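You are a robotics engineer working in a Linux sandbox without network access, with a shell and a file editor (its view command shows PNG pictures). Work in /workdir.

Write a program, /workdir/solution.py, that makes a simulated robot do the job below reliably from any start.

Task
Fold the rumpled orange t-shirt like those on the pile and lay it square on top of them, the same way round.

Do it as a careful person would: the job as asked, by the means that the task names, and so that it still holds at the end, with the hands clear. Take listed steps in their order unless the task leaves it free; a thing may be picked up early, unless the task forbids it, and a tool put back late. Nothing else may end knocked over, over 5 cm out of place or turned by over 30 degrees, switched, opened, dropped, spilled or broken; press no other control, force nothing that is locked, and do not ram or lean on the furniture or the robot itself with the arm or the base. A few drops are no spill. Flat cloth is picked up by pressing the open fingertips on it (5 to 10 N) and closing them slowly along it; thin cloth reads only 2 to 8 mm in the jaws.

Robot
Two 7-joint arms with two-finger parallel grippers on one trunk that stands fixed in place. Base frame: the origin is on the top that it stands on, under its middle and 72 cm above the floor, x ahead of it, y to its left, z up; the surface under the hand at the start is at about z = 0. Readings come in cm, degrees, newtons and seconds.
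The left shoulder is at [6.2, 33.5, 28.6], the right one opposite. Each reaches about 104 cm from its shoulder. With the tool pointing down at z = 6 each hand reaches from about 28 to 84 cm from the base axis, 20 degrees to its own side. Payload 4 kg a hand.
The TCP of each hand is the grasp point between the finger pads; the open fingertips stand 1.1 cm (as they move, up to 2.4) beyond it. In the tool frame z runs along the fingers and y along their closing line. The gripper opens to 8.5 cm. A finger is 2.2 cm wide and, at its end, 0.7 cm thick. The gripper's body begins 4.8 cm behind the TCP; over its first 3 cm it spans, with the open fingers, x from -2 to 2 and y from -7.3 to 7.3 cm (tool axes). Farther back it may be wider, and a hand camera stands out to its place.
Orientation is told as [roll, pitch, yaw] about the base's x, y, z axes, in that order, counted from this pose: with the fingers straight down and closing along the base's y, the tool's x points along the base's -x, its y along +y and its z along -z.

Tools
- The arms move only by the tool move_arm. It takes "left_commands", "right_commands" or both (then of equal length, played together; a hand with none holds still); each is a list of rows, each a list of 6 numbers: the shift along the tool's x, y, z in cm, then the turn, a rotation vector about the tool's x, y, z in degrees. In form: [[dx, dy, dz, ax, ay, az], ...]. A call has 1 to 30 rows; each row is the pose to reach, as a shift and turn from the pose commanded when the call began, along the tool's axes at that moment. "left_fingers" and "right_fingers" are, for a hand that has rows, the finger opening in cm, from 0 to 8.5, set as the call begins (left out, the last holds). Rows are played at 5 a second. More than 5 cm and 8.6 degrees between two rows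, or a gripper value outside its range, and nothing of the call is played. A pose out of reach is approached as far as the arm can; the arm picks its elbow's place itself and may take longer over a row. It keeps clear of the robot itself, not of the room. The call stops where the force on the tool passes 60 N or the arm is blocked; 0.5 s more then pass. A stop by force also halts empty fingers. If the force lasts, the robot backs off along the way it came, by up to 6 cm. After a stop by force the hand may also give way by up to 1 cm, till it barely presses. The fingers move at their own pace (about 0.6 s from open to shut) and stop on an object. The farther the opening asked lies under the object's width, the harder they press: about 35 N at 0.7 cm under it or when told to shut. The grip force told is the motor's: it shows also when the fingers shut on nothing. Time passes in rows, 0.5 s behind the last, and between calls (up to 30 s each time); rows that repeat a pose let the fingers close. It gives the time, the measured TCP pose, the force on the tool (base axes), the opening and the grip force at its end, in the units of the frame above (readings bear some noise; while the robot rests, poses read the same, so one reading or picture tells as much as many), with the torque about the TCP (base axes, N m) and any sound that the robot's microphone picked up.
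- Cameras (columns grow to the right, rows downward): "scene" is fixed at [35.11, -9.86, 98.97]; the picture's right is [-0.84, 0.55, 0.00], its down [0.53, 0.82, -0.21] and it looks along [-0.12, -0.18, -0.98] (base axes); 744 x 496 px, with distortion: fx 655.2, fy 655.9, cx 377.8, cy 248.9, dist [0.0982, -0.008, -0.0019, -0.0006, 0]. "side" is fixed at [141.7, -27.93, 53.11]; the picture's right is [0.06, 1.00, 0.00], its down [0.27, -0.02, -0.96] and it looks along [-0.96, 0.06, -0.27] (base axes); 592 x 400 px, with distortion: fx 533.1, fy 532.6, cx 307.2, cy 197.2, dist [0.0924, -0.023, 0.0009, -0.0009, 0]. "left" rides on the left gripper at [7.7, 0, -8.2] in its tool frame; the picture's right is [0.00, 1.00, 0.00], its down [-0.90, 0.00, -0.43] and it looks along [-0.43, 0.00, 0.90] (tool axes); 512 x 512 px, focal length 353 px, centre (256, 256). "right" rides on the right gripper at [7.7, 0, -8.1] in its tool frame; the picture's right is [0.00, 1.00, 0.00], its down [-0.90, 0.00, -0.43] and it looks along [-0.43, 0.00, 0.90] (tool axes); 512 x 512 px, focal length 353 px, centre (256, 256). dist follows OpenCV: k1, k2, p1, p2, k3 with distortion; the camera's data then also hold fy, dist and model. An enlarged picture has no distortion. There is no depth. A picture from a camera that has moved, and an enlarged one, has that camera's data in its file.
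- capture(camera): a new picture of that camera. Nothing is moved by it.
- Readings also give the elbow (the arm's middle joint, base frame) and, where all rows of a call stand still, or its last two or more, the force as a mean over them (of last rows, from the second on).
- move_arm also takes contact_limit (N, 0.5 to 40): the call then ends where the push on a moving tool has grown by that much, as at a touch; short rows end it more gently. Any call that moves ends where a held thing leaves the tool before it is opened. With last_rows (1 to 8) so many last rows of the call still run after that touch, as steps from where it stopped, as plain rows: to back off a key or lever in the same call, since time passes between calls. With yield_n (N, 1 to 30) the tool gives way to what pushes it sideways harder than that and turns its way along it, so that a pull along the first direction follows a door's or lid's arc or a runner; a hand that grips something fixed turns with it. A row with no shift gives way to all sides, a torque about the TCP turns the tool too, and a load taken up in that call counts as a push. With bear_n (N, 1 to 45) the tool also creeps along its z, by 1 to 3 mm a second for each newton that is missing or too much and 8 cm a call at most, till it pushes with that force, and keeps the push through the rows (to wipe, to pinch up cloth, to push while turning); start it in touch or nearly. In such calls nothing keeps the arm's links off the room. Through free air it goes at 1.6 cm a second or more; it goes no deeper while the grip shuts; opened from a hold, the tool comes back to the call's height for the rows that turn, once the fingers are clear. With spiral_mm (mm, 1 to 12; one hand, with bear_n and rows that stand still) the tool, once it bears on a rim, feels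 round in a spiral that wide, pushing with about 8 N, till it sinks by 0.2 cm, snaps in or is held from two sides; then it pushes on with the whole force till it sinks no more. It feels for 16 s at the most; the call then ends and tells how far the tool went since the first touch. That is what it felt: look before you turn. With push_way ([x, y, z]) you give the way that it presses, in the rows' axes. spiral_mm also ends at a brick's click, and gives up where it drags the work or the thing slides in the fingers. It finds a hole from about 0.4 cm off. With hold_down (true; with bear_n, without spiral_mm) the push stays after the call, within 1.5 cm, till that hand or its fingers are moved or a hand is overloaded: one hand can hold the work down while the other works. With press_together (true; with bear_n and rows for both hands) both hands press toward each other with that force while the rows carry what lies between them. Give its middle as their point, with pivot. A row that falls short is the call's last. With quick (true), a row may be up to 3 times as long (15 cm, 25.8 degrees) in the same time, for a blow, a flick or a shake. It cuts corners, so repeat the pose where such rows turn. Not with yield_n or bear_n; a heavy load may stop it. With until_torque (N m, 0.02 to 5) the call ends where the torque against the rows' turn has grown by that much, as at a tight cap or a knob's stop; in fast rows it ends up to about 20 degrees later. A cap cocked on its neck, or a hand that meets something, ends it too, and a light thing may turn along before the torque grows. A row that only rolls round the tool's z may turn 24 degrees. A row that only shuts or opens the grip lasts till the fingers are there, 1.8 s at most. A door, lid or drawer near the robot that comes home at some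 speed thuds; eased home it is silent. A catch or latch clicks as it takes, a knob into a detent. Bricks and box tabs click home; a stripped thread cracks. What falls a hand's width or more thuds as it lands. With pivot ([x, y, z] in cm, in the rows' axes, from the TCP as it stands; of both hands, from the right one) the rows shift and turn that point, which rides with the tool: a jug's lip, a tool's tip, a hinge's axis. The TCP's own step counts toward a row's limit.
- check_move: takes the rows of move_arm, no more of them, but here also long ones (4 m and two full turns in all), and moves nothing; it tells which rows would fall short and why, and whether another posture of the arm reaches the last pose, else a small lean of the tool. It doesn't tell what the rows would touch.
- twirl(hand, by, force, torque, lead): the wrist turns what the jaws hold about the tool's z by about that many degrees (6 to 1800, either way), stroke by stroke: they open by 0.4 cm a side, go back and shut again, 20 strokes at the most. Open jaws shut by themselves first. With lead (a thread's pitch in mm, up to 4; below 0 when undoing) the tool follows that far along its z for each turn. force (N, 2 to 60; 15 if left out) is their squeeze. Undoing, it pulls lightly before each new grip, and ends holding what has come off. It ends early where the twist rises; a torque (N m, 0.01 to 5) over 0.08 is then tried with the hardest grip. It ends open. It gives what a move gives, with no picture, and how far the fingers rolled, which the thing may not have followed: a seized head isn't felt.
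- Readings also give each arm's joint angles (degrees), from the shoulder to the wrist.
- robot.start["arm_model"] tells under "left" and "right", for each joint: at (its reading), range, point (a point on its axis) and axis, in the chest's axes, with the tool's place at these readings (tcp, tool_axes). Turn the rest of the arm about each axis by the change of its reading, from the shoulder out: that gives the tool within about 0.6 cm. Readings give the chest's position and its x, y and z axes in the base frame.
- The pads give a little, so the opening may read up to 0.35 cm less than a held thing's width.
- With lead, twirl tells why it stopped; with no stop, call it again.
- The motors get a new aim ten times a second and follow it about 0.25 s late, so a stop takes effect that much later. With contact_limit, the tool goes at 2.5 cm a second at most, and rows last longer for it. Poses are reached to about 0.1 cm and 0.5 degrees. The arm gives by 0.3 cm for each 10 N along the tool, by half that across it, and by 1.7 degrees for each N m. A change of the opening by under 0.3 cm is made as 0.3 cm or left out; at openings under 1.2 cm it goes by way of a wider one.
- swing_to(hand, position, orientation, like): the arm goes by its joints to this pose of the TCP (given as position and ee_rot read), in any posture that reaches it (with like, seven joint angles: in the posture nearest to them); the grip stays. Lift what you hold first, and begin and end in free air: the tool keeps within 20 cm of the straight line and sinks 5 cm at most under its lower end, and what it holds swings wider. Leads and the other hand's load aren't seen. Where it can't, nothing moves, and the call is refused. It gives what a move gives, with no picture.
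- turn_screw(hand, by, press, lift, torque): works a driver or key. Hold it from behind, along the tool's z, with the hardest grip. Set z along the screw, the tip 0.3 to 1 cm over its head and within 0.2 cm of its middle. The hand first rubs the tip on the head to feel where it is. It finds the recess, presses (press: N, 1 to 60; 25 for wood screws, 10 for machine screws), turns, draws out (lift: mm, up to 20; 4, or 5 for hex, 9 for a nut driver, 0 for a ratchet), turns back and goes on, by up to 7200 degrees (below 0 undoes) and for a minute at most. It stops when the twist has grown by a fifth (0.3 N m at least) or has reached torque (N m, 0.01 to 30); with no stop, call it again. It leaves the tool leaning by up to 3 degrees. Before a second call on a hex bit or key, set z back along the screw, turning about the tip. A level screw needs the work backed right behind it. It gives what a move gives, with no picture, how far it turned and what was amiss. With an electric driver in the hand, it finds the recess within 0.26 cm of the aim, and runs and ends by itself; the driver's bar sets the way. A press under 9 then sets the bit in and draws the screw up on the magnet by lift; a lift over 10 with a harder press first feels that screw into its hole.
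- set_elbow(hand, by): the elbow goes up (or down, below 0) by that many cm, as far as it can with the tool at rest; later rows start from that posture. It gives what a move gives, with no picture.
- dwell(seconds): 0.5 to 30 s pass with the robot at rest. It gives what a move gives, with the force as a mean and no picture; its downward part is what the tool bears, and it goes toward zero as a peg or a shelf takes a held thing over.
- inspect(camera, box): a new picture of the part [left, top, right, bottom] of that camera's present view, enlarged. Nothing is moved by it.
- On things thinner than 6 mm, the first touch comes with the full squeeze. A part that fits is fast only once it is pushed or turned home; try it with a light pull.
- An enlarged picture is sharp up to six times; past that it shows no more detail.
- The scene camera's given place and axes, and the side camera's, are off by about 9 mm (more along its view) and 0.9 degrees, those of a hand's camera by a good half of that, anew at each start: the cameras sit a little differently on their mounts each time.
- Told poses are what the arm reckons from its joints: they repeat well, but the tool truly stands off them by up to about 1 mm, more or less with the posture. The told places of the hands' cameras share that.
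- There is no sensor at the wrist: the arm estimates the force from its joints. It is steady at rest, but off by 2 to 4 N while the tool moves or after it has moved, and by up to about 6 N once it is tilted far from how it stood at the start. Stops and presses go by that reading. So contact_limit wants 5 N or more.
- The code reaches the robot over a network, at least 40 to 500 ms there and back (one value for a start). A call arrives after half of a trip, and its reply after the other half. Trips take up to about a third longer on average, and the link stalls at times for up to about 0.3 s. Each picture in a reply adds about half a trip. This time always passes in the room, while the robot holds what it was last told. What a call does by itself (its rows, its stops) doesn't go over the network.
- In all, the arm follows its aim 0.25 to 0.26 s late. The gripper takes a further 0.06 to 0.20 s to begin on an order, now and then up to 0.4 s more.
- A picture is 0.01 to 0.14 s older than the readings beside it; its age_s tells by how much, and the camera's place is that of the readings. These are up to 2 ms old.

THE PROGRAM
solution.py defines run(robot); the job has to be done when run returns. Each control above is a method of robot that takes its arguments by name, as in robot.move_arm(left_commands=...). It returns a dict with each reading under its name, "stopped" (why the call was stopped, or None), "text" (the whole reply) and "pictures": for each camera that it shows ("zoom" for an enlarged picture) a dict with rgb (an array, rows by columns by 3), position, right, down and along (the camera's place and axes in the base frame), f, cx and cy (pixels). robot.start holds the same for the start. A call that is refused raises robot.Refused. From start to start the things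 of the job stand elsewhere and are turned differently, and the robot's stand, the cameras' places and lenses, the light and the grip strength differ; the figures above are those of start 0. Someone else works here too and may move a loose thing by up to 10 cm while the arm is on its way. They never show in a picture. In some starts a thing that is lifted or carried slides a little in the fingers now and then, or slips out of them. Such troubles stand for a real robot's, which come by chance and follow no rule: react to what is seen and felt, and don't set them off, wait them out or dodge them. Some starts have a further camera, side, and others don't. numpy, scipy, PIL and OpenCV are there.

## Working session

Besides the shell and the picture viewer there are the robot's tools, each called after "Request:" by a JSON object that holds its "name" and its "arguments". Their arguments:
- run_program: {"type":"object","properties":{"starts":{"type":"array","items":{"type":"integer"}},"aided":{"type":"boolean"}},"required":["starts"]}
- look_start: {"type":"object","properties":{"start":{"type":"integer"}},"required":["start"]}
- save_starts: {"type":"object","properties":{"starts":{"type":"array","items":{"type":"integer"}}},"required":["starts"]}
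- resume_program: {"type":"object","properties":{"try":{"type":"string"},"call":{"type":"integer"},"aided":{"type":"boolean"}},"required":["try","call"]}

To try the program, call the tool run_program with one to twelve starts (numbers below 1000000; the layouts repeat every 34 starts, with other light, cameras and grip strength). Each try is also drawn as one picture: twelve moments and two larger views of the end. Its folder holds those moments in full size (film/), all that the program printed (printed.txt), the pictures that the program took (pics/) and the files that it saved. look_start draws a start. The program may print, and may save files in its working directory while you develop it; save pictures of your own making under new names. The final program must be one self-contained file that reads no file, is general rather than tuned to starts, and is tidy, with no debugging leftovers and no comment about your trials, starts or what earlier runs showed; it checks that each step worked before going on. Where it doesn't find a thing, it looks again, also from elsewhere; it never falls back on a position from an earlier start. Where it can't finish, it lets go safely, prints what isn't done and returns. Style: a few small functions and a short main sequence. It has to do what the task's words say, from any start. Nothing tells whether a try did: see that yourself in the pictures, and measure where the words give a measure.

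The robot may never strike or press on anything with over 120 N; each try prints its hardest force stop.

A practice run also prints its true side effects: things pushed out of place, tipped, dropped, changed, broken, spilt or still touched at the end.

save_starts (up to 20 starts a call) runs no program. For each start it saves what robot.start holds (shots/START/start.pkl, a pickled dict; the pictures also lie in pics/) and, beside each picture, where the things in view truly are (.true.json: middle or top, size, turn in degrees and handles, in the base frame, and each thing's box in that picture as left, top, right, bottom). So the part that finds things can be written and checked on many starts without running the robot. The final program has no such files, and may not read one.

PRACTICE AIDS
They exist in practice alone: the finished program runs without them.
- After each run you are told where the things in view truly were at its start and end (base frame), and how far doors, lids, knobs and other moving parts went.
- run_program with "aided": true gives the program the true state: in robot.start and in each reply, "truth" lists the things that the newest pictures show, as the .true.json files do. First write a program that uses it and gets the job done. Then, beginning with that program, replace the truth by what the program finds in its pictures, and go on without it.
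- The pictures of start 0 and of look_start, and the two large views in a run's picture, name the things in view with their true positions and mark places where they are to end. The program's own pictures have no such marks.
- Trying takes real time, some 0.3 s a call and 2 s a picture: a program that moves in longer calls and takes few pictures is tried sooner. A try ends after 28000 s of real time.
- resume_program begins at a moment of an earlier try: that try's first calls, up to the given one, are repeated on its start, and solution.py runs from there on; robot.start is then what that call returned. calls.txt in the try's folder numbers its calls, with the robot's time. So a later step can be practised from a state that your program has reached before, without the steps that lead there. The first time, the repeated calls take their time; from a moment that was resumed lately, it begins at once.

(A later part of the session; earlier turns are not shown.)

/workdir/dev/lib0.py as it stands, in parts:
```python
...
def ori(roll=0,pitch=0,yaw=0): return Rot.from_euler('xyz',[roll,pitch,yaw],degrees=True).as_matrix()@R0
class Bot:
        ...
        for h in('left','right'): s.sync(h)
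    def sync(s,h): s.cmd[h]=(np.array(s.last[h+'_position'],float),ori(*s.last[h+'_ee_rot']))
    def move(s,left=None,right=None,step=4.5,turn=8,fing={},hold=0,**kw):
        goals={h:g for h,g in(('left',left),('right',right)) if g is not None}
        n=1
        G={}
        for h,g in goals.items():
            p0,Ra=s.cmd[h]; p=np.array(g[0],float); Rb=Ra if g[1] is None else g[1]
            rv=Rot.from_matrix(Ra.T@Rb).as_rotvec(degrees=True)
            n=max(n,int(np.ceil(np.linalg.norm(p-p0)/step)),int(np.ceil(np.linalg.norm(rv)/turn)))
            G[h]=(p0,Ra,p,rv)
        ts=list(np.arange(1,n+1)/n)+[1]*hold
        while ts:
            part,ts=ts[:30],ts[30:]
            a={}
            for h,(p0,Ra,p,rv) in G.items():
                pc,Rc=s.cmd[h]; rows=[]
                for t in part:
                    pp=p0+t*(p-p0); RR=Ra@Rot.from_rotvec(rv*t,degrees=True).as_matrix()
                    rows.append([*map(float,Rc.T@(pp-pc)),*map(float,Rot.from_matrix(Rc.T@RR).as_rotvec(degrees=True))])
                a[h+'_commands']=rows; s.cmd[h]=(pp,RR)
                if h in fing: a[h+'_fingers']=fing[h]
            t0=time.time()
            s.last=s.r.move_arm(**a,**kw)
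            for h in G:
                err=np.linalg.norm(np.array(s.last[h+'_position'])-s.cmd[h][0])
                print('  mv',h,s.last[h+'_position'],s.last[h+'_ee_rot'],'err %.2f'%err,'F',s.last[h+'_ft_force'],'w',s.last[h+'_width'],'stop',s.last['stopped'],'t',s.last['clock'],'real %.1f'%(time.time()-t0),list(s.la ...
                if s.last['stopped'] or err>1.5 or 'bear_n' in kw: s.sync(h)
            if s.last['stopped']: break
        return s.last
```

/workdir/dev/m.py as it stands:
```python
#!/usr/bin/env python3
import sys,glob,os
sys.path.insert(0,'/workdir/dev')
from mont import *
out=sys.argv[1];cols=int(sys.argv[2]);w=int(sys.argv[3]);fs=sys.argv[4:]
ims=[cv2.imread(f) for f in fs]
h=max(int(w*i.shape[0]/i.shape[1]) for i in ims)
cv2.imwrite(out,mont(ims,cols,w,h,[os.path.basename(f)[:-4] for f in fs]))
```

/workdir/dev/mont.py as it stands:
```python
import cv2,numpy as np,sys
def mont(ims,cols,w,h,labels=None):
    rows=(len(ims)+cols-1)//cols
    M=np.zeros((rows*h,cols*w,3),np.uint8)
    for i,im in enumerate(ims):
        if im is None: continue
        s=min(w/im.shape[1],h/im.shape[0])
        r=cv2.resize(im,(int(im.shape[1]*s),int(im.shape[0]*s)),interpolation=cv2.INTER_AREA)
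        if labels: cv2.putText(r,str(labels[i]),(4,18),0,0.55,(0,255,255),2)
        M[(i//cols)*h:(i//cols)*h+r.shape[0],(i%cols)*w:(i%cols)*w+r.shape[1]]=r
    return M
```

Request:
{"name": "run_program", "arguments": {"starts": [0,34,68,102], "aided": true}}

```text
start 0: the program ran to its end; ended at 20 s after 10 calls; force stops 0; side effects: club tee is still touched; picture: runs/004_start0/film.png
truly, at the start (base frame, cm): orange t-shirt middle [26.2, -14.8, 3.3], its own corners (two of the hem, then the upper outer ends) [[27.3, -9.8, 3.5], [28.9, -11.7, 0.1], [26.7, -18.8, 0.1], [20.3, -4.3, 1.1]], the middle of its top edge [20.0, -16.1, 0.2], 17% lying open; folded orange t-shirt middle [37.0, 32.3, 3.1], turned 91.0 degrees
truly, at the end (base frame, cm): orange t-shirt middle [58.8, -7.0, 46.8], its own corners (two of the hem, then the upper outer ends) [[58.7, -9.1, 36.4], [58.1, -10.3, 21.6], [62.1, -4.7, 27.2], [57.1, -3.1, 68.4]], the middle of its top edge [54.4, -4.5, 51.0], 11% lying open
{'name': 'orange t-shirt', 'centre': [26.2, -14.8, 3.3], 'corners': [[32.0, -6.4, 3.7], [17.9, -4.6, 1.2], [16.8, -22.9, 0.2], [35.4, -21.8, 0.9]], 'top_z': 9.2, 'own_corners': [[27.3, -9.8, 3.5], [28.9, -11.7, 0.1], [26.7, -18.8, 0.1], [20.3, -4.3, 1.1]], 'lies_open': 0.17, 'neck': [20.0, -16.1, 0.2]}
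  mv left [40.01, -0.02, 30.04] [0.0, 0.0, 89.9] err 0.05 F [-1.3, -0.2, -0.1] w 8.52 stop None t 3.9 real 2.9 []
  mv right [44.97, -39.97, 34.98] [0.3, 0.0, 120.0] err 0.05 F [1.0, 0.2, -0.5] w 8.52 stop None t 3.9 real 2.9 []
  mv left [21.26, -5.74, 12.61] [-0.1, 0.0, 90.1] err 0.07 F [0.0, 1.0, -0.9] w 3.96 stop None t 6.0 real 1.6 []
  mv left [21.28, -5.79, 3.23] [0.0, 0.0, 90.0] err 0.04 F [0.0, -0.2, 0.3] w 3.96 stop None t 7.4 real 5.5 []
  mv left [21.35, -5.83, 2.71] [0.1, 0.1, 90.0] err 1.71 F [-0.8, 1.4, 2.7] w 3.96 stop stopped in row 2 (left hand): the force on the tool changed by as much as was asked; the commanded pose now lies on the row's line, as far along as the tool got t 8.9 real 10.2 []
  mv left [21.28, -5.81, 2.84] [-0.1, -0.2, 89.8] err 0.15 F [-1.7, 1.1, 4.3] w 0.48 stop None t 10.6 real 13.7 []
  mv left [34.95, -4.91, 29.9] [0.1, -0.2, 89.9] err 0.14 F [-1.6, -0.3, -1.8] w 0.4 stop None t 12.8 real 20.4 []
  mv left [54.81, -5.07, 69.91] [-60.1, -0.2, 90.0] err 0.22 F [-1.8, 2.7, -4.7] w 0.4 stop None t 18.4 real 45.5 []
  mv right [55.0, -49.99, 34.95] [-0.5, 59.8, -90.5] err 0.05 F [-0.7, -1.6, 3.6] w 8.52 stop None t 18.4 real 45.5 []
{'name': 'orange t-shirt', 'centre': [58.3, -7.0, 46.8], 'corners': [[66.0, -6.8, 29.8], [60.4, 2.6, 31.1], [50.4, -5.4, 46.6], [52.3, -15.9, 32.8]], 'top_z': 70.6, 'own_corners': [[57.8, -9.2, 36.5], [56.7, -10.5, 21.6], [60.9, -5.0, 27.1], [57.1, -3.1, 68.4]], 'lies_open': 0.11, 'neck': [54.1, -4.5, 51.1]}

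start 34: the program ran to its end; ended at 19 s after 9 calls; force stops 0; side effects: club tee is still touched; picture: runs/004_start34/film.png
truly, at the start (base frame, cm): orange t-shirt middle [26.2, -14.8, 3.3], its own corners (two of the hem, then the upper outer ends) [[27.3, -9.8, 3.5], [28.9, -11.7, 0.1], [26.7, -18.8, 0.1], [20.3, -4.3, 1.1]], the middle of its top edge [20.0, -16.1, 0.2], 17% lying open; folded orange t-shirt middle [37.0, 32.3, 3.1], turned 91.0 degrees
truly, at the end (base frame, cm): orange t-shirt middle [47.7, -5.0, 25.5], its own corners (two of the hem, then the upper outer ends) [[43.3, -3.8, 42.1], [43.7, -0.7, 34.2], [54.2, 5.7, 11.1], [47.9, -10.3, 8.6]], the middle of its top edge [45.2, -9.5, 7.3], 11% lying open
{'name': 'orange t-shirt', 'centre': [26.2, -14.8, 3.3], 'corners': [[32.0, -6.4, 3.7], [17.9, -4.6, 1.2], [16.8, -22.9, 0.2], [35.4, -21.8, 0.9]], 'top_z': 9.2, 'own_corners': [[27.3, -9.8, 3.5], [28.9, -11.7, 0.1], [26.7, -18.8, 0.1], [20.3, -4.3, 1.1]], 'lies_open': 0.17, 'neck': [20.0, -16.1, 0.2]}
  mv left [42.38, 2.65, 33.18] [0.1, 0.0, 50.6] err 4.77 F [-0.5, 0.6, -0.9] w 8.52 stop None t 2.4 real 2.1 []
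  mv right [40.03, -34.92, 34.94] [0.1, 0.0, 60.7] err 7.11 F [-1.7, 0.4, 0.4] w 8.52 stop None t 2.4 real 2.1 []
  mv left [28.6, -8.47, 14.1] [0.0, -0.1, -179.9] err 0.10 F [-0.6, -0.2, 0.3] w 3.96 stop None t 6.4 real 3.1 []
  mv left [28.63, -8.49, 4.73] [0.0, -0.1, 179.9] err 0.13 F [0.4, 0.1, 1.4] w 3.96 stop None t 7.6 real 6.7 []
  mv left [28.62, -8.49, 4.77] [0.1, -0.2, 179.9] err 0.14 F [0.7, -0.4, 1.3] w 0.65 stop None t 13.4 real 50.8 []
  mv left [35.07, -4.91, 30.02] [0.1, 0.2, -179.9] err 0.12 F [0.1, 0.1, -0.9] w 0.65 stop None t 15.2 real 18.3 []
  mv left [44.99, -4.98, 50.0] [0.1, 29.8, -179.9] err 22.37 F [-2.4, 0.8, -1.3] w 0.65 stop None t 18.2 real 20.3 []
  mv right [47.08, -42.03, 35.02] [25.9, 24.8, 1.9] err 11.24 F [-1.8, -0.7, 0.2] w 8.52 stop None t 18.2 real 20.3 []
{'name': 'orange t-shirt', 'centre': [47.9, -5.1, 25.5], 'corners': [[53.2, -12.0, 10.1], [53.5, 6.8, 12.0], [39.9, -3.4, 34.5], [41.2, -10.7, 9.3]], 'top_z': 51.2, 'own_corners': [[43.3, -3.8, 42.1], [43.6, -0.6, 34.2], [52.7, 6.0, 11.0], [50.1, -11.6, 8.8]], 'lies_open': 0.12, 'neck': [45.2, -9.9, 7.4]}

start 68: the program ran to its end; ended at 27 s after 13 calls; force stops 0; side effects: club tee is still touched; picture: runs/004_start68/film.png
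truly, at the start (base frame, cm): orange t-shirt middle [26.2, -14.8, 3.3], its own corners (two of the hem, then the upper outer ends) [[27.3, -9.8, 3.5], [28.9, -11.7, 0.1], [26.7, -18.8, 0.1], [20.3, -4.3, 1.1]], the middle of its top edge [20.0, -16.1, 0.2], 17% lying open
truly, at the end (base frame, cm): orange t-shirt middle [58.5, -7.1, 47.2], its own corners (two of the hem, then the upper outer ends) [[57.3, -6.5, 36.5], [53.3, -5.0, 21.9], [60.9, -4.6, 28.0], [56.8, -2.8, 68.8]], the middle of its top edge [56.9, -4.4, 51.4], 11% lying open
{'name': 'orange t-shirt', 'centre': [26.2, -14.8, 3.3], 'corners': [[32.0, -6.4, 3.7], [17.9, -4.6, 1.2], [16.8, -22.9, 0.2], [35.4, -21.8, 0.9]], 'top_z': 9.2, 'own_corners': [[27.3, -9.8, 3.5], [28.9, -11.7, 0.1], [26.7, -18.8, 0.1], [20.3, -4.3, 1.1]], 'lies_open': 0.17, 'neck': [20.0, -16.1, 0.2]}
  mv left [39.95, -0.03, 29.98] [-0.1, -0.1, 90.2] err 0.06 F [0.8, 0.2, 0.5] w 8.51 stop None t 3.6 real 2.8 []
  mv right [45.0, -39.94, 35.01] [-0.1, 0.2, 120.3] err 0.06 F [0.9, 0.0, -0.5] w 8.51 stop None t 3.6 real 2.8 []
  mv left [21.22, -5.81, 12.58] [-0.2, -0.1, 89.8] err 0.08 F [1.4, -0.6, 0.2] w 4.09 stop None t 5.6 real 1.4 []
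  mv left [21.31, -5.82, 3.23] [0.0, 0.0, 89.8] err 0.04 F [0.1, -0.3, 1.4] w 4.09 stop None t 6.8 real 4.7 []
  mv left [21.31, -5.81, 2.64] [0.1, 0.0, 89.8] err 1.64 F [0.6, -0.5, 3.3] w 4.09 stop stopped in row 2 (left hand): the force on the tool changed by as much as was asked; the commanded pose now lies on the row's line, as far along as the tool got t 8.2 real 9.8 []
  mv left [21.21, -5.81, 2.82] [0.3, 0.2, 90.1] err 0.21 F [-0.1, -0.7, 6.0] w 0.43 stop None t 10.3 real 20.2 []
  mv left [34.94, -4.91, 29.99] [0.0, -0.1, 90.2] err 0.11 F [-0.2, -1.0, -2.2] w 0.36 stop None t 12.4 real 18.7 []
  mv left [54.84, -4.86, 69.98] [-60.0, -0.1, 90.2] err 0.21 F [3.7, -1.0, -5.5] w 0.36 stop None t 17.5 real 43.5 []
  mv right [55.05, -49.97, 35.07] [0.2, 59.9, -89.7] err 0.09 F [-2.8, 1.3, -0.1] w 8.51 stop None t 17.5 real 43.5 []
{'name': 'orange t-shirt', 'centre': [58.7, -7.2, 47.2], 'corners': [[69.3, -8.5, 35.0], [57.5, 1.9, 39.8], [51.3, -6.0, 24.5], [56.0, -16.5, 33.4]], 'top_z': 70.7, 'own_corners': [[57.3, -6.7, 36.6], [53.9, -5.4, 21.9], [61.3, -4.4, 28.0], [56.7, -2.8, 68.7]], 'lies_open': 0.1, 'neck': [56.9, -4.5, 51.4]}
25.9 None
{'name': 'orange t-shirt', 'centre': [58.6, -7.1, 47.2], 'corners': [[69.2, -8.4, 35.0], [57.8, 1.9, 39.8], [51.0, -5.1, 24.6], [55.0, -16.0, 33.2]], 'top_z': 70.7, 'own_corners': [[57.4, -6.6, 36.6], [53.6, -5.1, 21.9], [61.1, -4.6, 28.0], [56.8, -2.8, 68.8]], 'lies_open': 0.11, 'neck': [56.9, -4.4, 51.4]}

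start 102: the program ran to its end; ended at 31 s after 13 calls; force stops 0; side effects: club tee is still touched; picture: runs/004_start102/film.png
truly, at the start (base frame, cm): orange t-shirt middle [26.2, -14.8, 3.3], its own corners (two of the hem, then the upper outer ends) [[27.3, -9.8, 3.5], [28.9, -11.7, 0.1], [26.7, -18.8, 0.1], [20.3, -4.3, 1.1]], the middle of its top edge [20.0, -16.1, 0.2], 17% lying open
truly, at the end (base frame, cm): orange t-shirt middle [57.2, -4.4, 46.9], its own corners (two of the hem, then the upper outer ends) [[60.0, 3.1, 33.6], [62.4, -7.1, 53.7], [60.7, -8.8, 48.0], [57.8, 0.6, 22.7]], the middle of its top edge [53.5, -9.2, 36.5], 11% lying open
{'name': 'orange t-shirt', 'centre': [26.2, -14.8, 3.3], 'corners': [[32.0, -6.4, 3.7], [17.9, -4.6, 1.2], [16.8, -22.9, 0.2], [35.4, -21.8, 0.9]], 'top_z': 9.2, 'own_corners': [[27.3, -9.8, 3.5], [28.9, -11.7, 0.1], [26.7, -18.8, 0.1], [20.3, -4.3, 1.1]], 'lies_open': 0.17, 'neck': [20.0, -16.1, 0.2]}
  mv left [40.0, 0.03, 30.0] [0.1, 0.0, 90.1] err 0.03 F [0.5, 2.7, 1.1] w 8.53 stop None t 4.0 real 2.9 []
  mv right [45.02, -40.05, 34.97] [0.1, 0.0, 120.4] err 0.06 F [-0.1, -1.8, 1.6] w 8.53 stop None t 4.0 real 2.9 []
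  mv left [35.09, -19.97, 12.57] [0.2, 0.0, 90.0] err 0.12 F [-1.2, 0.0, 1.0] w 4.08 stop None t 7.0 real 2.3 []
  mv left [35.06, -20.0, 3.16] [0.3, 0.0, 90.0] err 0.08 F [1.5, 2.1, 1.7] w 4.08 stop None t 9.3 real 11.3 []
  mv left [35.03, -20.09, 2.96] [0.4, 0.0, 90.0] err 1.96 F [1.6, 0.7, 3.5] w 4.08 stop stopped in row 2 (left hand): the force on the tool changed by as much as was asked; the commanded pose now lies on the row's line, as far along as the tool got t 10.8 real 14.5 []
  mv left [34.87, -20.09, 3.13] [-0.1, -0.1, 90.0] err 0.23 F [-2.1, 0.9, 6.6] w 0.27 stop None t 12.1 real 11.4 []
  mv left [34.77, -4.81, 29.91] [-0.2, 0.1, 90.0] err 0.31 F [-0.6, 0.3, 1.2] w 0.27 stop None t 14.6 real 34.5 []
  mv left [54.52, -4.88, 70.01] [-60.3, 0.0, 90.0] err 0.49 F [-0.9, 2.8, -0.8] w 0.24 stop None t 20.3 real 66.3 []
  mv right [55.07, -50.05, 35.03] [-0.1, 59.8, -89.8] err 0.09 F [-1.9, -2.0, 0.3] w 8.53 stop None t 20.3 real 66.3 []
{'name': 'orange t-shirt', 'centre': [57.1, -4.2, 46.9], 'corners': [[64.2, -5.9, 54.1], [59.9, 4.9, 36.7], [47.9, -4.2, 37.7], [50.0, -12.0, 45.3]], 'top_z': 69.2, 'own_corners': [[59.8, 3.3, 33.7], [62.4, -7.0, 53.7], [60.5, -8.7, 48.0], [57.6, 0.9, 22.8]], 'lies_open': 0.12, 'neck': [53.4, -9.1, 36.5]}
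29.2 None
{'name': 'orange t-shirt', 'centre': [57.2, -4.4, 46.9], 'corners': [[64.2, -5.9, 54.1], [60.0, 4.7, 36.7], [48.1, -4.3, 37.6], [50.2, -12.1, 45.2]], 'top_z': 69.3, 'own_corners': [[60.0, 3.1, 33.6], [62.5, -7.1, 53.7], [60.7, -8.7, 48.0], [57.8, 0.7, 22.7]], 'lies_open': 0.11, 'neck': [53.6, -9.1, 36.4]}
```

```bash
cd /workdir; ls runs; for d in runs/00[4-7]*; do echo $d; stat -c '%y' $d/solution.py $d/printed.txt; done
```

```text
003_start0
004_start0
004_start102
004_start34
004_start68
runs/004_start0
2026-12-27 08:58:51.427484754 +0000
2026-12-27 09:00:40.667666040 +0000
runs/004_start102
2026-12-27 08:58:50.423601816 +0000
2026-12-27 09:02:54.971671704 +0000
runs/004_start34
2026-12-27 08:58:51.135070105 +0000
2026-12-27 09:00:36.727665874 +0000
runs/004_start68
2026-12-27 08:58:50.595029239 +0000
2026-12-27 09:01:37.391668432 +0000
```

```bash
cd /workdir/dev; ./m.py v.png 4 490 ../runs/004_start0/pics/0[01][1-9]_{side,right}.png ../runs/004_start68/pics/01[1-9]_{side,right}.png ../runs/004_start102/pics/01[1-9]_{side,right}.png 2>&1; ls ../runs/004_start68/pics/*.png
```

```text
../runs/004_start68/pics/000_left.png
../runs/004_start68/pics/000_right.png
../runs/004_start68/pics/000_scene.png
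../runs/004_start68/pics/000_side.png
../runs/004_start68/pics/009_side.png
../runs/004_start68/pics/012_side.png
../runs/004_start68/pics/013_right.png
../runs/004_start68/pics/016_side.png
../runs/004_start68/pics/017_right.png
```

View /workdir/dev/v.png

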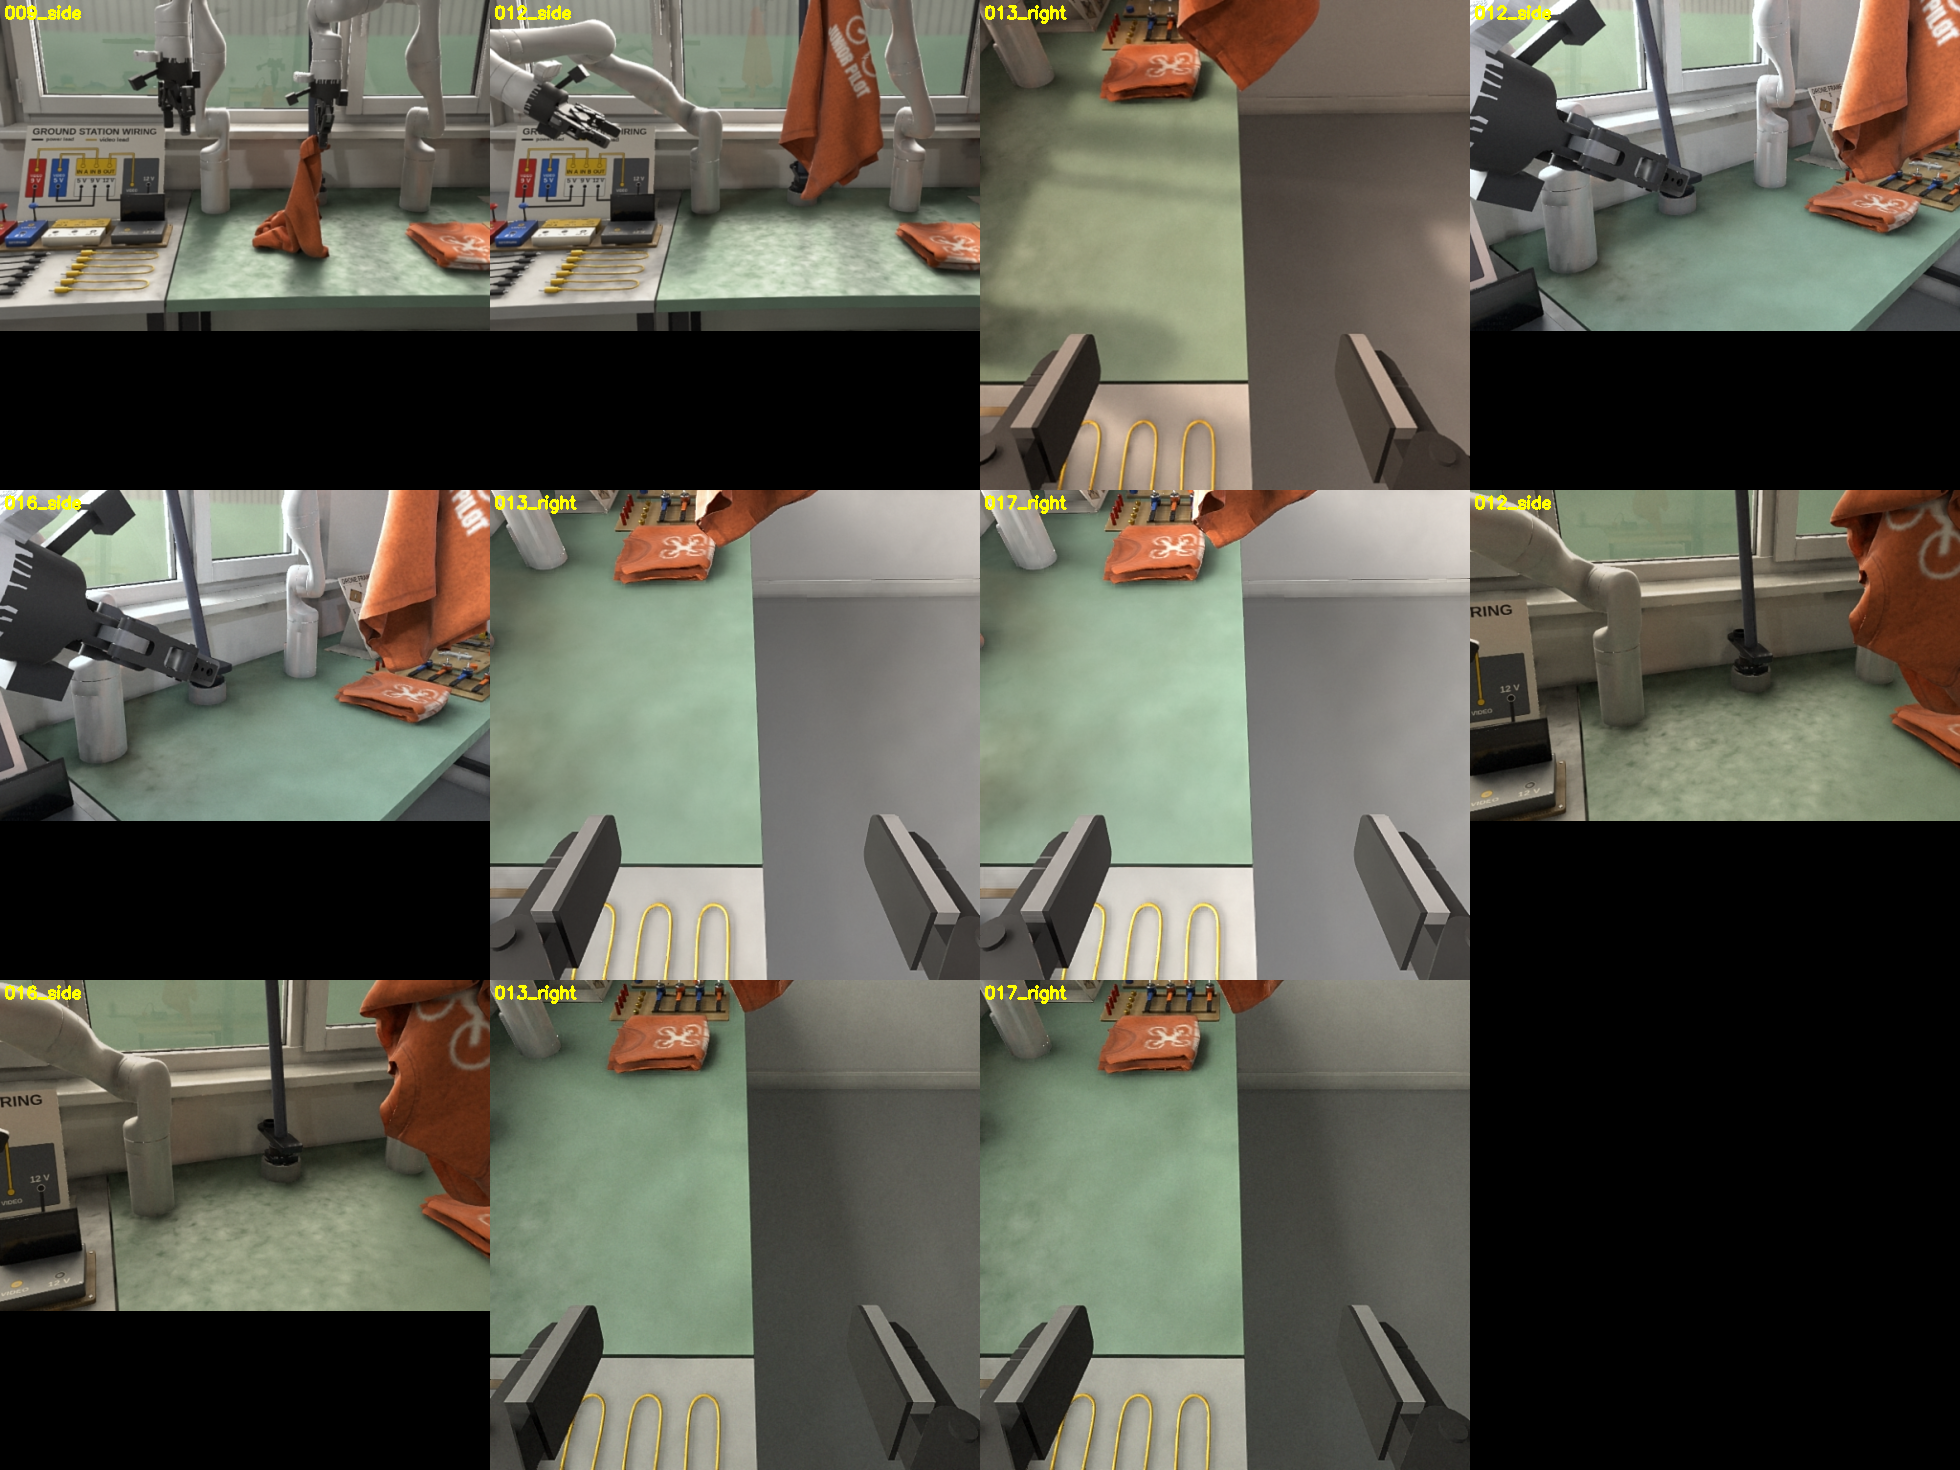

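```bash
cd /workdir; cat > dev/kin.py <<'E'
import numpy as np,pickle
from scipy.spatial.transform import Rotation as Rot
from lib0 import ori
def rod(a,t):
    K=np.array([[0,-a[2],a[1]],[a[2],0,-a[0]],[-a[1],a[0],0]])
    return np.eye(3)+np.sin(t)*K+(1-np.cos(t))*K@K
class Arm:
    def __init__(s,start,h):
        m=start['arm_model'][h]; s.at=np.array(m['at']); s.lim=np.array(m['range']); c=np.array(start['chest position'])
        s.pt=np.array(m['point'])+c; s.ax=np.array(m['axis']); s.ax/=np.linalg.norm(s.ax,axis=1)[:,None]
        s.tcp=np.array(m['tcp'])+c; s.R=np.array(m['tool_axes']).T
    def fk(s,q):
        R=np.eye(3);t=np.zeros(3);P=[];A=[]
        for i in range(7):
            p=R@s.pt[i]+t;a=R@s.ax[i];P.append(p);A.append(a)
            Q=rod(a,np.radians(q[i]-s.at[i]));R=Q@R;t=Q@(t-p)+p
        return R@s.tcp+t,R@s.R,np.array(P),np.array(A)
    def ik(s,p,R,q,pref=None,n=80):
        q=np.array(q,float)
        for _ in range(n):
            x,Rx,P,A=s.fk(q)
            e=np.r_[p-x,30*Rot.from_matrix(R@Rx.T).as_rotvec()]
            J=np.r_[np.cross(A,x-P).T,30*A.T]
            Ji=J.T@np.linalg.inv(J@J.T+4*np.eye(6))
            d=Ji@e
            if pref is not None and _<n-15: d+=(np.eye(7)-Ji@J)@(np.radians(pref-q)*np.array([.1,0,.3,0,.3,0,0]))
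            d*=min(1,0.3/np.abs(d).max())
            q=np.clip(q+np.degrees(d),s.lim[:,0],s.lim[:,1])
        return q,np.linalg.norm(e)
E
cd dev; python3 -c "
from kin import *
np.set_printoptions(precision=0,suppress=True,linewidth=150)
for i in range(0,34,3):
    d=pickle.load(open(f'../shots/{i}/start.pkl','rb'));print(i,d['left_joint angles'],d['right_joint angles'])
d=pickle.load(open(f'../shots/0/start.pkl','rb'))
for h,sg in(('left',1),('right',-1)):
    a=Arm(d,h)
    for p,R in(([45,25*sg,30],ori(0,0,180)),([45,33*sg,30],ori(0,0,180)),([40,-5*sg,3],ori(0,0,180)),([35,-10,55],Rot.from_euler('y',-25,degrees=True).as_matrix()@ori(0,0,180))):
        q,e=a.ik(np.array(p,float),R,[0,20,0,90,0,70,0],pref=np.zeros(7));print(h,p,q,round(e,2),a.fk(q)[2][3])
"
```

```text
0 [23.1, 39.6, -22.4, 50.8, 14.0, 91.7, 139.8] [8.9, 17.0, 43.9, 93.2, -12.2, 74.6, -143.0]
3 [24.6, 39.2, -17.6, 54.4, 11.0, 87.8, 141.1] [26.0, 19.5, 62.3, 88.5, -17.3, 82.5, -142.8]
6 [35.9, 32.3, -12.1, 51.1, 6.5, 97.2, 134.7] [108.0, -32.8, 62.6, 102.4, 28.9, 93.8, 132.3]
9 [38.0, 35.9, -14.6, 45.2, 8.6, 99.7, 131.5] [7.2, 22.6, 44.7, 84.2, -16.0, 79.7, -141.9]
12 [45.5, 35.4, 3.5, 44.9, -2.0, 99.7, 136.9] [53.4, 17.4, 95.3, 99.6, -17.3, 82.4, -135.6]
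15 [42.7, 32.0, 2.3, 50.7, -1.2, 97.3, 139.1] [-19.4, 25.9, 22.0, 82.4, -9.8, 73.7, -137.8]
18 [37.2, 51.3, -16.1, 35.7, 12.6, 94.1, 133.5] [-8.0, 2.7, 21.3, 94.6, -1.0, 82.8, -150.6]
21 [34.4, 30.1, -10.7, 54.6, 5.4, 95.6, 136.8] [52.8, 21.8, 92.8, 101.3, -22.2, 80.5, -135.9]
24 [28.7, 26.5, -14.1, 60.8, 6.2, 93.4, 139.0] [115.0, -40.9, 77.1, 101.9, 39.6, 89.2, 137.4]
27 [39.5, 45.4, 3.6, 42.0, -2.7, 92.7, 142.8] [3.9, 9.6, 38.4, 96.3, -6.2, 76.2, -144.4]
30 [30.1, 26.8, -12.4, 60.0, 5.6, 93.5, 139.2] [111.4, -30.8, 65.8, 98.7, 28.0, 94.5, 133.3]
33 [31.2, 42.9, -12.0, 47.3, 8.2, 90.4, 139.9] [10.7, 10.5, 37.0, 101.6, -6.7, 70.0, -151.8]
left [45, 25, 30] [ 10.  13.  -2.  93.   1.  74. -12.] 0.0 [16. 32. 70.]
left [45, 33, 30] [-0. 12.  0. 94. -0. 74.  0.] 0.0 [15. 34. 70.]
left [40, -5, 3] [ 45.  46.  -4.  93.   5.  41. -52.] 0.0 [28. 12. 58.]
left [35, -10, 55] [ 71.  28.   5.  29.  22. 111. -57.] 0.0 [13. 15. 66.]
right [45, -25, 30] [ 10.  13.  -2.  93.   1.  74. -12.] 0.0 [ 16. -32.  70.]
right [45, -33, 30] [-0. 12.  0. 94. -0. 74.  0.] 0.0 [ 15. -34.  70.]
right [40, 5, 3] [ 45.  46.  -4.  93.   5.  41. -52.] 0.0 [ 28. -12.  58.]
right [35, -10, 55] [ 40.  -1. -14.  68.  20.  98. -49.] 0.0 [  6. -34.  71.]
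```

```bash
cd /workdir; cat > dev/lib1.py <<'E'
import numpy as np, cv2, time, pickle
from scipy.spatial.transform import Rotation as Rot
HANDS=('left','right')
BASE={'left':np.array([6.,33.]),'right':np.array([6.,-33.])}
DOWN=np.diag([-1.,1,-1])
LOG=open('log.txt','a',buffering=1)
def log(*a): print(*a,file=LOG)
np.set_printoptions(precision=1,suppress=True,linewidth=160)
def unit(v): v=np.asarray(v,float); return v/max(np.linalg.norm(v),1e-9)
def ang(v): return np.degrees(np.arctan2(v[1],v[0]))
def dirv(a): return np.array([np.cos(np.radians(a)),np.sin(np.radians(a))])
def perp(v): return np.array([-v[1],v[0]])
def wrap(a,period=360): return (a+period/2)%period-period/2
def azimuth(h,p): return ang(np.asarray(p[:2])-BASE[h])
def lean_needed(h,p):
    r=np.linalg.norm(np.asarray(p[:2])-BASE[h])
    t=np.radians(np.arange(-50,100,.25))
    wr,wz=r-31*np.sin(t),p[2]+31*np.cos(t)-28.6
    d=np.hypot(wr,wz)
    fore=np.arctan2(wz,wr)-np.arccos(np.clip((d*d+31.4**2-42.1**2)/(2*d*31.4),-1,1))
    bend=np.degrees(fore-t)+90
    bad=np.maximum(0,d-70)+np.maximum(0,27.5-d)+np.maximum(0,bend-108)+np.maximum(0,12-wr)
    return np.degrees(t[np.argmin(bad*10+np.abs(t))])
def rotation(pose):
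    """pose = x y z yaw lean_x lean_y (the way the fingers lean, degrees)"""
    return Rot.from_rotvec([pose[5],-pose[4],0],degrees=True).as_matrix()@Rot.from_euler('z',pose[3],degrees=True).as_matrix()@DOWN
def reachable(h,pose):
    pose=np.array(pose,float)
    if len(pose)==4: pose=np.r_[pose,0,0]
    out=dirv(azimuth(h,pose)); need=lean_needed(h,pose); have=pose[4:]@out
    if need>0 and have<need or need<0 and have>need: pose[4:]+=out*(need-have)
    return pose
def yaw_for(h,p,closing,near=None):
    mid=180+azimuth(h,p) if near is None else near
    return mid+wrap(closing-90-mid,180)
class Bot:
    def __init__(s,robot):
        s.r=robot; s.pose={}; s.take(robot.start)
    def take(s,reply):
        s.last=reply
        for h in HANDS:
            R=Rot.from_euler('xyz',reply[h+'_ee_rot'],degrees=True).as_matrix()@DOWN
            z=R[:,2]; lean=unit(z[:2])*np.degrees(np.arccos(np.clip(-z[2],-1,1)))
            flat=Rot.from_rotvec([lean[1],-lean[0],0],degrees=True).as_matrix().T@R@DOWN
            p=np.array(reply[h+'_position']); mid=180+azimuth(h,p)
            s.pose[h]=np.r_[p,mid+wrap(ang(flat[:2,0])-mid),lean]
        return reply
    def move(s,paths,fingers=None,step=4.5,hold=0,**kw):
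        """paths: hand -> list of poses (equal counts)"""
        P={h:[s.pose[h]]+[np.r_[p,0,0][:6] for p in ps] for h,ps in paths.items()}
        rows={h:[] for h in P}
        for k in range(len(next(iter(paths.values())))):
            n=1
            while True:
                seg={h:[P[h][0] if not rows[h] else rows[h][-1]]+[reachable(h,P[h][k]+(P[h][k+1]-P[h][k])*i/n) for i in range(1,n+1)] for h in P}
                D=np.concatenate([np.diff(v,axis=0) for v in seg.values()])
                over=max(np.linalg.norm(D[:,:3],axis=1).max()/step,np.linalg.norm(D[:,3:],axis=1).max()/8)
                if over<=1 or n>150: break
                n=max(n+1,int(n*min(over,1.3)))
            for h in P: rows[h]+=seg[h][1:]
        for h in P: rows[h]+=[rows[h][-1]]*hold
        while next(iter(rows.values())):
            n=min(30,len(next(iter(rows.values()))))
            while max(np.linalg.norm(r[3:]-s.pose[h][3:]) for h in P for r in rows[h][:n])>120: n-=1
            a={}
            for h in P:
                R=rotation(s.pose[h])
                a[h+'_commands']=[[*map(float,R.T@(r[:3]-s.pose[h][:3])),*map(float,Rot.from_matrix(R.T@rotation(r)).as_rotvec(degrees=True))] for r in rows[h][:n]]
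                if fingers and h in fingers: a[h+'_fingers']=fingers[h]
            t0=time.time(); c0=s.last['clock']
            s.take(s.r.move_arm(**a,**kw))
            short=False
            for h in P:
                err=np.linalg.norm(s.pose[h][:3]-rows[h][n-1][:3]); short|=err>2 and 'bear_n' not in kw
                log('  mv',h[0],s.pose[h],'err %.2f'%err,'F',s.last[h+'_ft_force'],'w',s.last[h+'_width'],'n',n,'t %.1f(+%.1f)'%(s.last['clock'],s.last['clock']-c0),'real %.0f'%(time.time()-t0),(s.last['stopped'] or '')[:70],np.array(s.last[h+'_joint angles']).astype(int))
                rows[h]=rows[h][n:]
            if short and not s.last['stopped']: log('SHORT',[l for l in s.last['text'].split('\n') if ':' not in l or 'short' in l or 'row' in l])
            if s.last['stopped'] or short: return False
        return True
    def home(s):
        for h,sg in(('right',-1),('left',1)):
            try: s.take(s.r.swing_to(hand=h,position=[45,25*sg,35],orientation=[0,0,180],like=[10,13,0,88,0,80,-12]))
            except s.r.Refused as e: log('refused',e)
            log('home',h,s.pose[h],s.last[h+'_joint angles'],s.last['clock'])
    def shot(s,h):
        r=s.take(s.r.capture(camera=h)); return r['pictures'][h]
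    def truth(s):
        for t in s.last.get('truth',[]):
            if t['name']=='orange t-shirt': return t
def look_pose(h,xy,height=60):
    a=azimuth(h,xy); d=dirv(a)
    return np.r_[np.asarray(xy)-3.4*d,height-10.7,180+a,25.5*d]
def park(h): return [40,42 if h=='left' else -55,38,180,0,0]
PX=0.2; X0,Y0,NX,NY=-5,-65,400,600
def to_px(p): p=np.asarray(p,float); return np.stack([(p[...,1]-Y0)/PX,(p[...,0]-X0)/PX],-1)
def to_cm(q): q=np.asarray(q,float); return np.stack([q[...,1]*PX+X0,q[...,0]*PX+Y0],-1)
def project(pic,P):
    d=P-pic['position']; w=np.maximum(d@pic['along'],1e-3)
    return pic['cx']+pic['f']*(d@pic['right'])/w,pic['cy']+pic['f']*(d@pic['down'])/w
def ortho(pic,z=0.4):
    g=to_cm(np.stack(np.meshgrid(np.arange(NY),np.arange(NX)),-1))
    u,v=project(pic,np.dstack([g,np.full(g.shape[:2],z)]))
    return cv2.remap(pic['rgb'],u.astype('f4')-.5,v.astype('f4')-.5,cv2.INTER_LINEAR)
def orange(img):
    r,g,b=np.moveaxis(cv2.GaussianBlur(img,(0,0),.8).astype(float),2,0)
    return ((r>1.3*g+6)&(r>1.5*b)&(g>b*.9)).astype('u1')
def blobs(mask,least=60):
    cs,_=cv2.findContours(cv2.morphologyEx(mask,cv2.MORPH_OPEN,np.ones((3,3))),cv2.RETR_EXTERNAL,cv2.CHAIN_APPROX_NONE)
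    return [to_cm(c[:,0]) for c in cs if cv2.contourArea(c)*PX*PX>least]
def fill(outline):
    m=np.zeros((NX,NY),'u1'); cv2.fillPoly(m,[np.round(to_px(outline)).astype('i4')],1); return m
def save(b,pic,name,marks=()):
    im=ortho(pic)[...,::-1].copy(); t=b.truth()
    if t:
        for k,c in enumerate(t['own_corners']+[t['neck']]): cv2.putText(im,'HHSSN'[k]+str(k),tuple(to_px(c[:2]).astype(int)),0,.45,(255,255,0),1); cv2.circle(im,tuple(to_px(c[:2]).astype(int)),2,(255,255,0),-1)
        log(name,t['own_corners'],t['neck'],t['lies_open'],t['top_z'])
    for m in marks: cv2.circle(im,tuple(to_px(m[:2]).astype(int)),4,(255,0,0),1)
    cv2.imwrite(name+'.png',im); pickle.dump((pic,t),open(name+'.pkl','wb'))
def pinch(b,spots,w=4.,force=7,top=3.6):
    """spots: hand -> (xy, closing angle)"""
    at={h:np.r_[p[:2],0,yaw_for(h,p,c)] for h,(p,c) in spots.items()}
    b.move({h:[a+[0,0,14,0],a+[0,0,top,0]] for h,a in at.items()},fingers={h:w for h in at})
    b.move({h:[b.pose[h]] for h in at},hold=4,bear_n=force)
    b.move({h:[b.pose[h]] for h in at},hold=1,fingers={h:0 for h in at},bear_n=force)
def let_go(b,hands,w=5):
    b.move({h:[b.pose[h]] for h in hands},fingers={h:w for h in hands},hold=1)
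    b.move({h:[b.pose[h]+[0,0,12,0,0,0]] for h in hands})
E
cat > solution.py <<'E'
import sys,os
sys.path.insert(0,'/workdir/dev')
from lib1 import *
OTHER={'left':'right','right':'left'}
def nearest_blob(pic,p):
    return min(blobs(orange(ortho(pic))),key=lambda o:np.linalg.norm(o-p,axis=1).min())
def inward(o,tip,d=2.0):
    m=fill(o); g=to_cm(np.argwhere(m)[:,::-1]); g=g[np.linalg.norm(g-tip,axis=1)<5]
    u=unit(g.mean(0)-tip); return tip+d*u,ang(u)
def lay_tail(b,h,yc):
    sg=1 if h=='left' else -1; o=OTHER[h]
    p=b.pose[h]
    y0,y1=yc-sg*24,yc+sg*24
    b.move({h:[[p[0],p[1],25,p[3]],[42,y0,56,180+azimuth(h,[42,yc])]],o:[b.pose[o],park(o)]})
    b.move({h:[[42,y1,14,180+azimuth(h,[42,yc])]]})
def run(robot):
    b=Bot(robot); b.home()
    b.move({'left':[look_pose('left',[33,25],55)],'right':[look_pose('right',[30,-18],55)]})
    pl=b.shot('left'); save(b,pl,'a_pile'); pr=b.shot('right')
    pile=max(blobs(orange(ortho(pl,4))),key=lambda o:o[:,1].mean() if len(o)>350 else -99)
    yc=pile[:,1].min()-30; log('yc',yc)
    heap=nearest_blob(pr,[28,yc-8]); c=heap.mean(0)
    tip=heap[np.argmax(np.linalg.norm(heap-c,axis=1))]
    p,a=inward(heap,tip,2.5); save(b,pr,'b_heap',[p])
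    h='left'
    b.move({'right':[park('right')]})
    pinch(b,{h:(p,a+90)},top=4.5)
    for k in range(2):
        o=OTHER[h]; sg=1 if h=='left' else -1
        lay_tail(b,h,yc)
        b.move({o:[look_pose(o,[36,yc-sg*14],48)]},fingers={o:8.5})
        pic=b.shot(o); bl=nearest_blob(pic,[42,yc])
        tip=bl[np.argmax(np.linalg.norm(bl-b.pose[h][:2],axis=1))]; p,a=inward(bl,tip)
        save(b,pic,f'c_tail{k}',[p])
        pinch(b,{o:(p,a+90)})
        if k==0:
            let_go(b,[h]); h=o
    # both hold: lift and stretch
    span=np.linalg.norm(b.pose['left'][:3]-b.pose['right'][:3]); log('span',span)
    def both(x,z,s): return {'left':[x,yc+s/2,z,180],'right':[x,yc-s/2,z,180]}
    b.move({h:[v] for h,v in both(40,40,span-4).items()})
    f0=np.array(b.last['left_ft_force'])
    b.move({h:[v] for h,v in both(40,40,span+10).items()},contact_limit=6)
    span=np.linalg.norm(b.pose['left'][:3]-b.pose['right'][:3])-1; log('span',span)
    b.shot('side'); log(b.truth())
    path=[both(22,38,span),both(52,8,span),both(54,4,span)]
    b.move({h:[q[h] for q in path] for h in HANDS})
    let_go(b,HANDS)
    b.move({'left':[park('left')],'right':[look_pose('right',[32,yc],62)]},fingers={'left':8.5,'right':8.5})
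    save(b,b.shot('right'),'d_diag')
E
```

```text
(no output)
```

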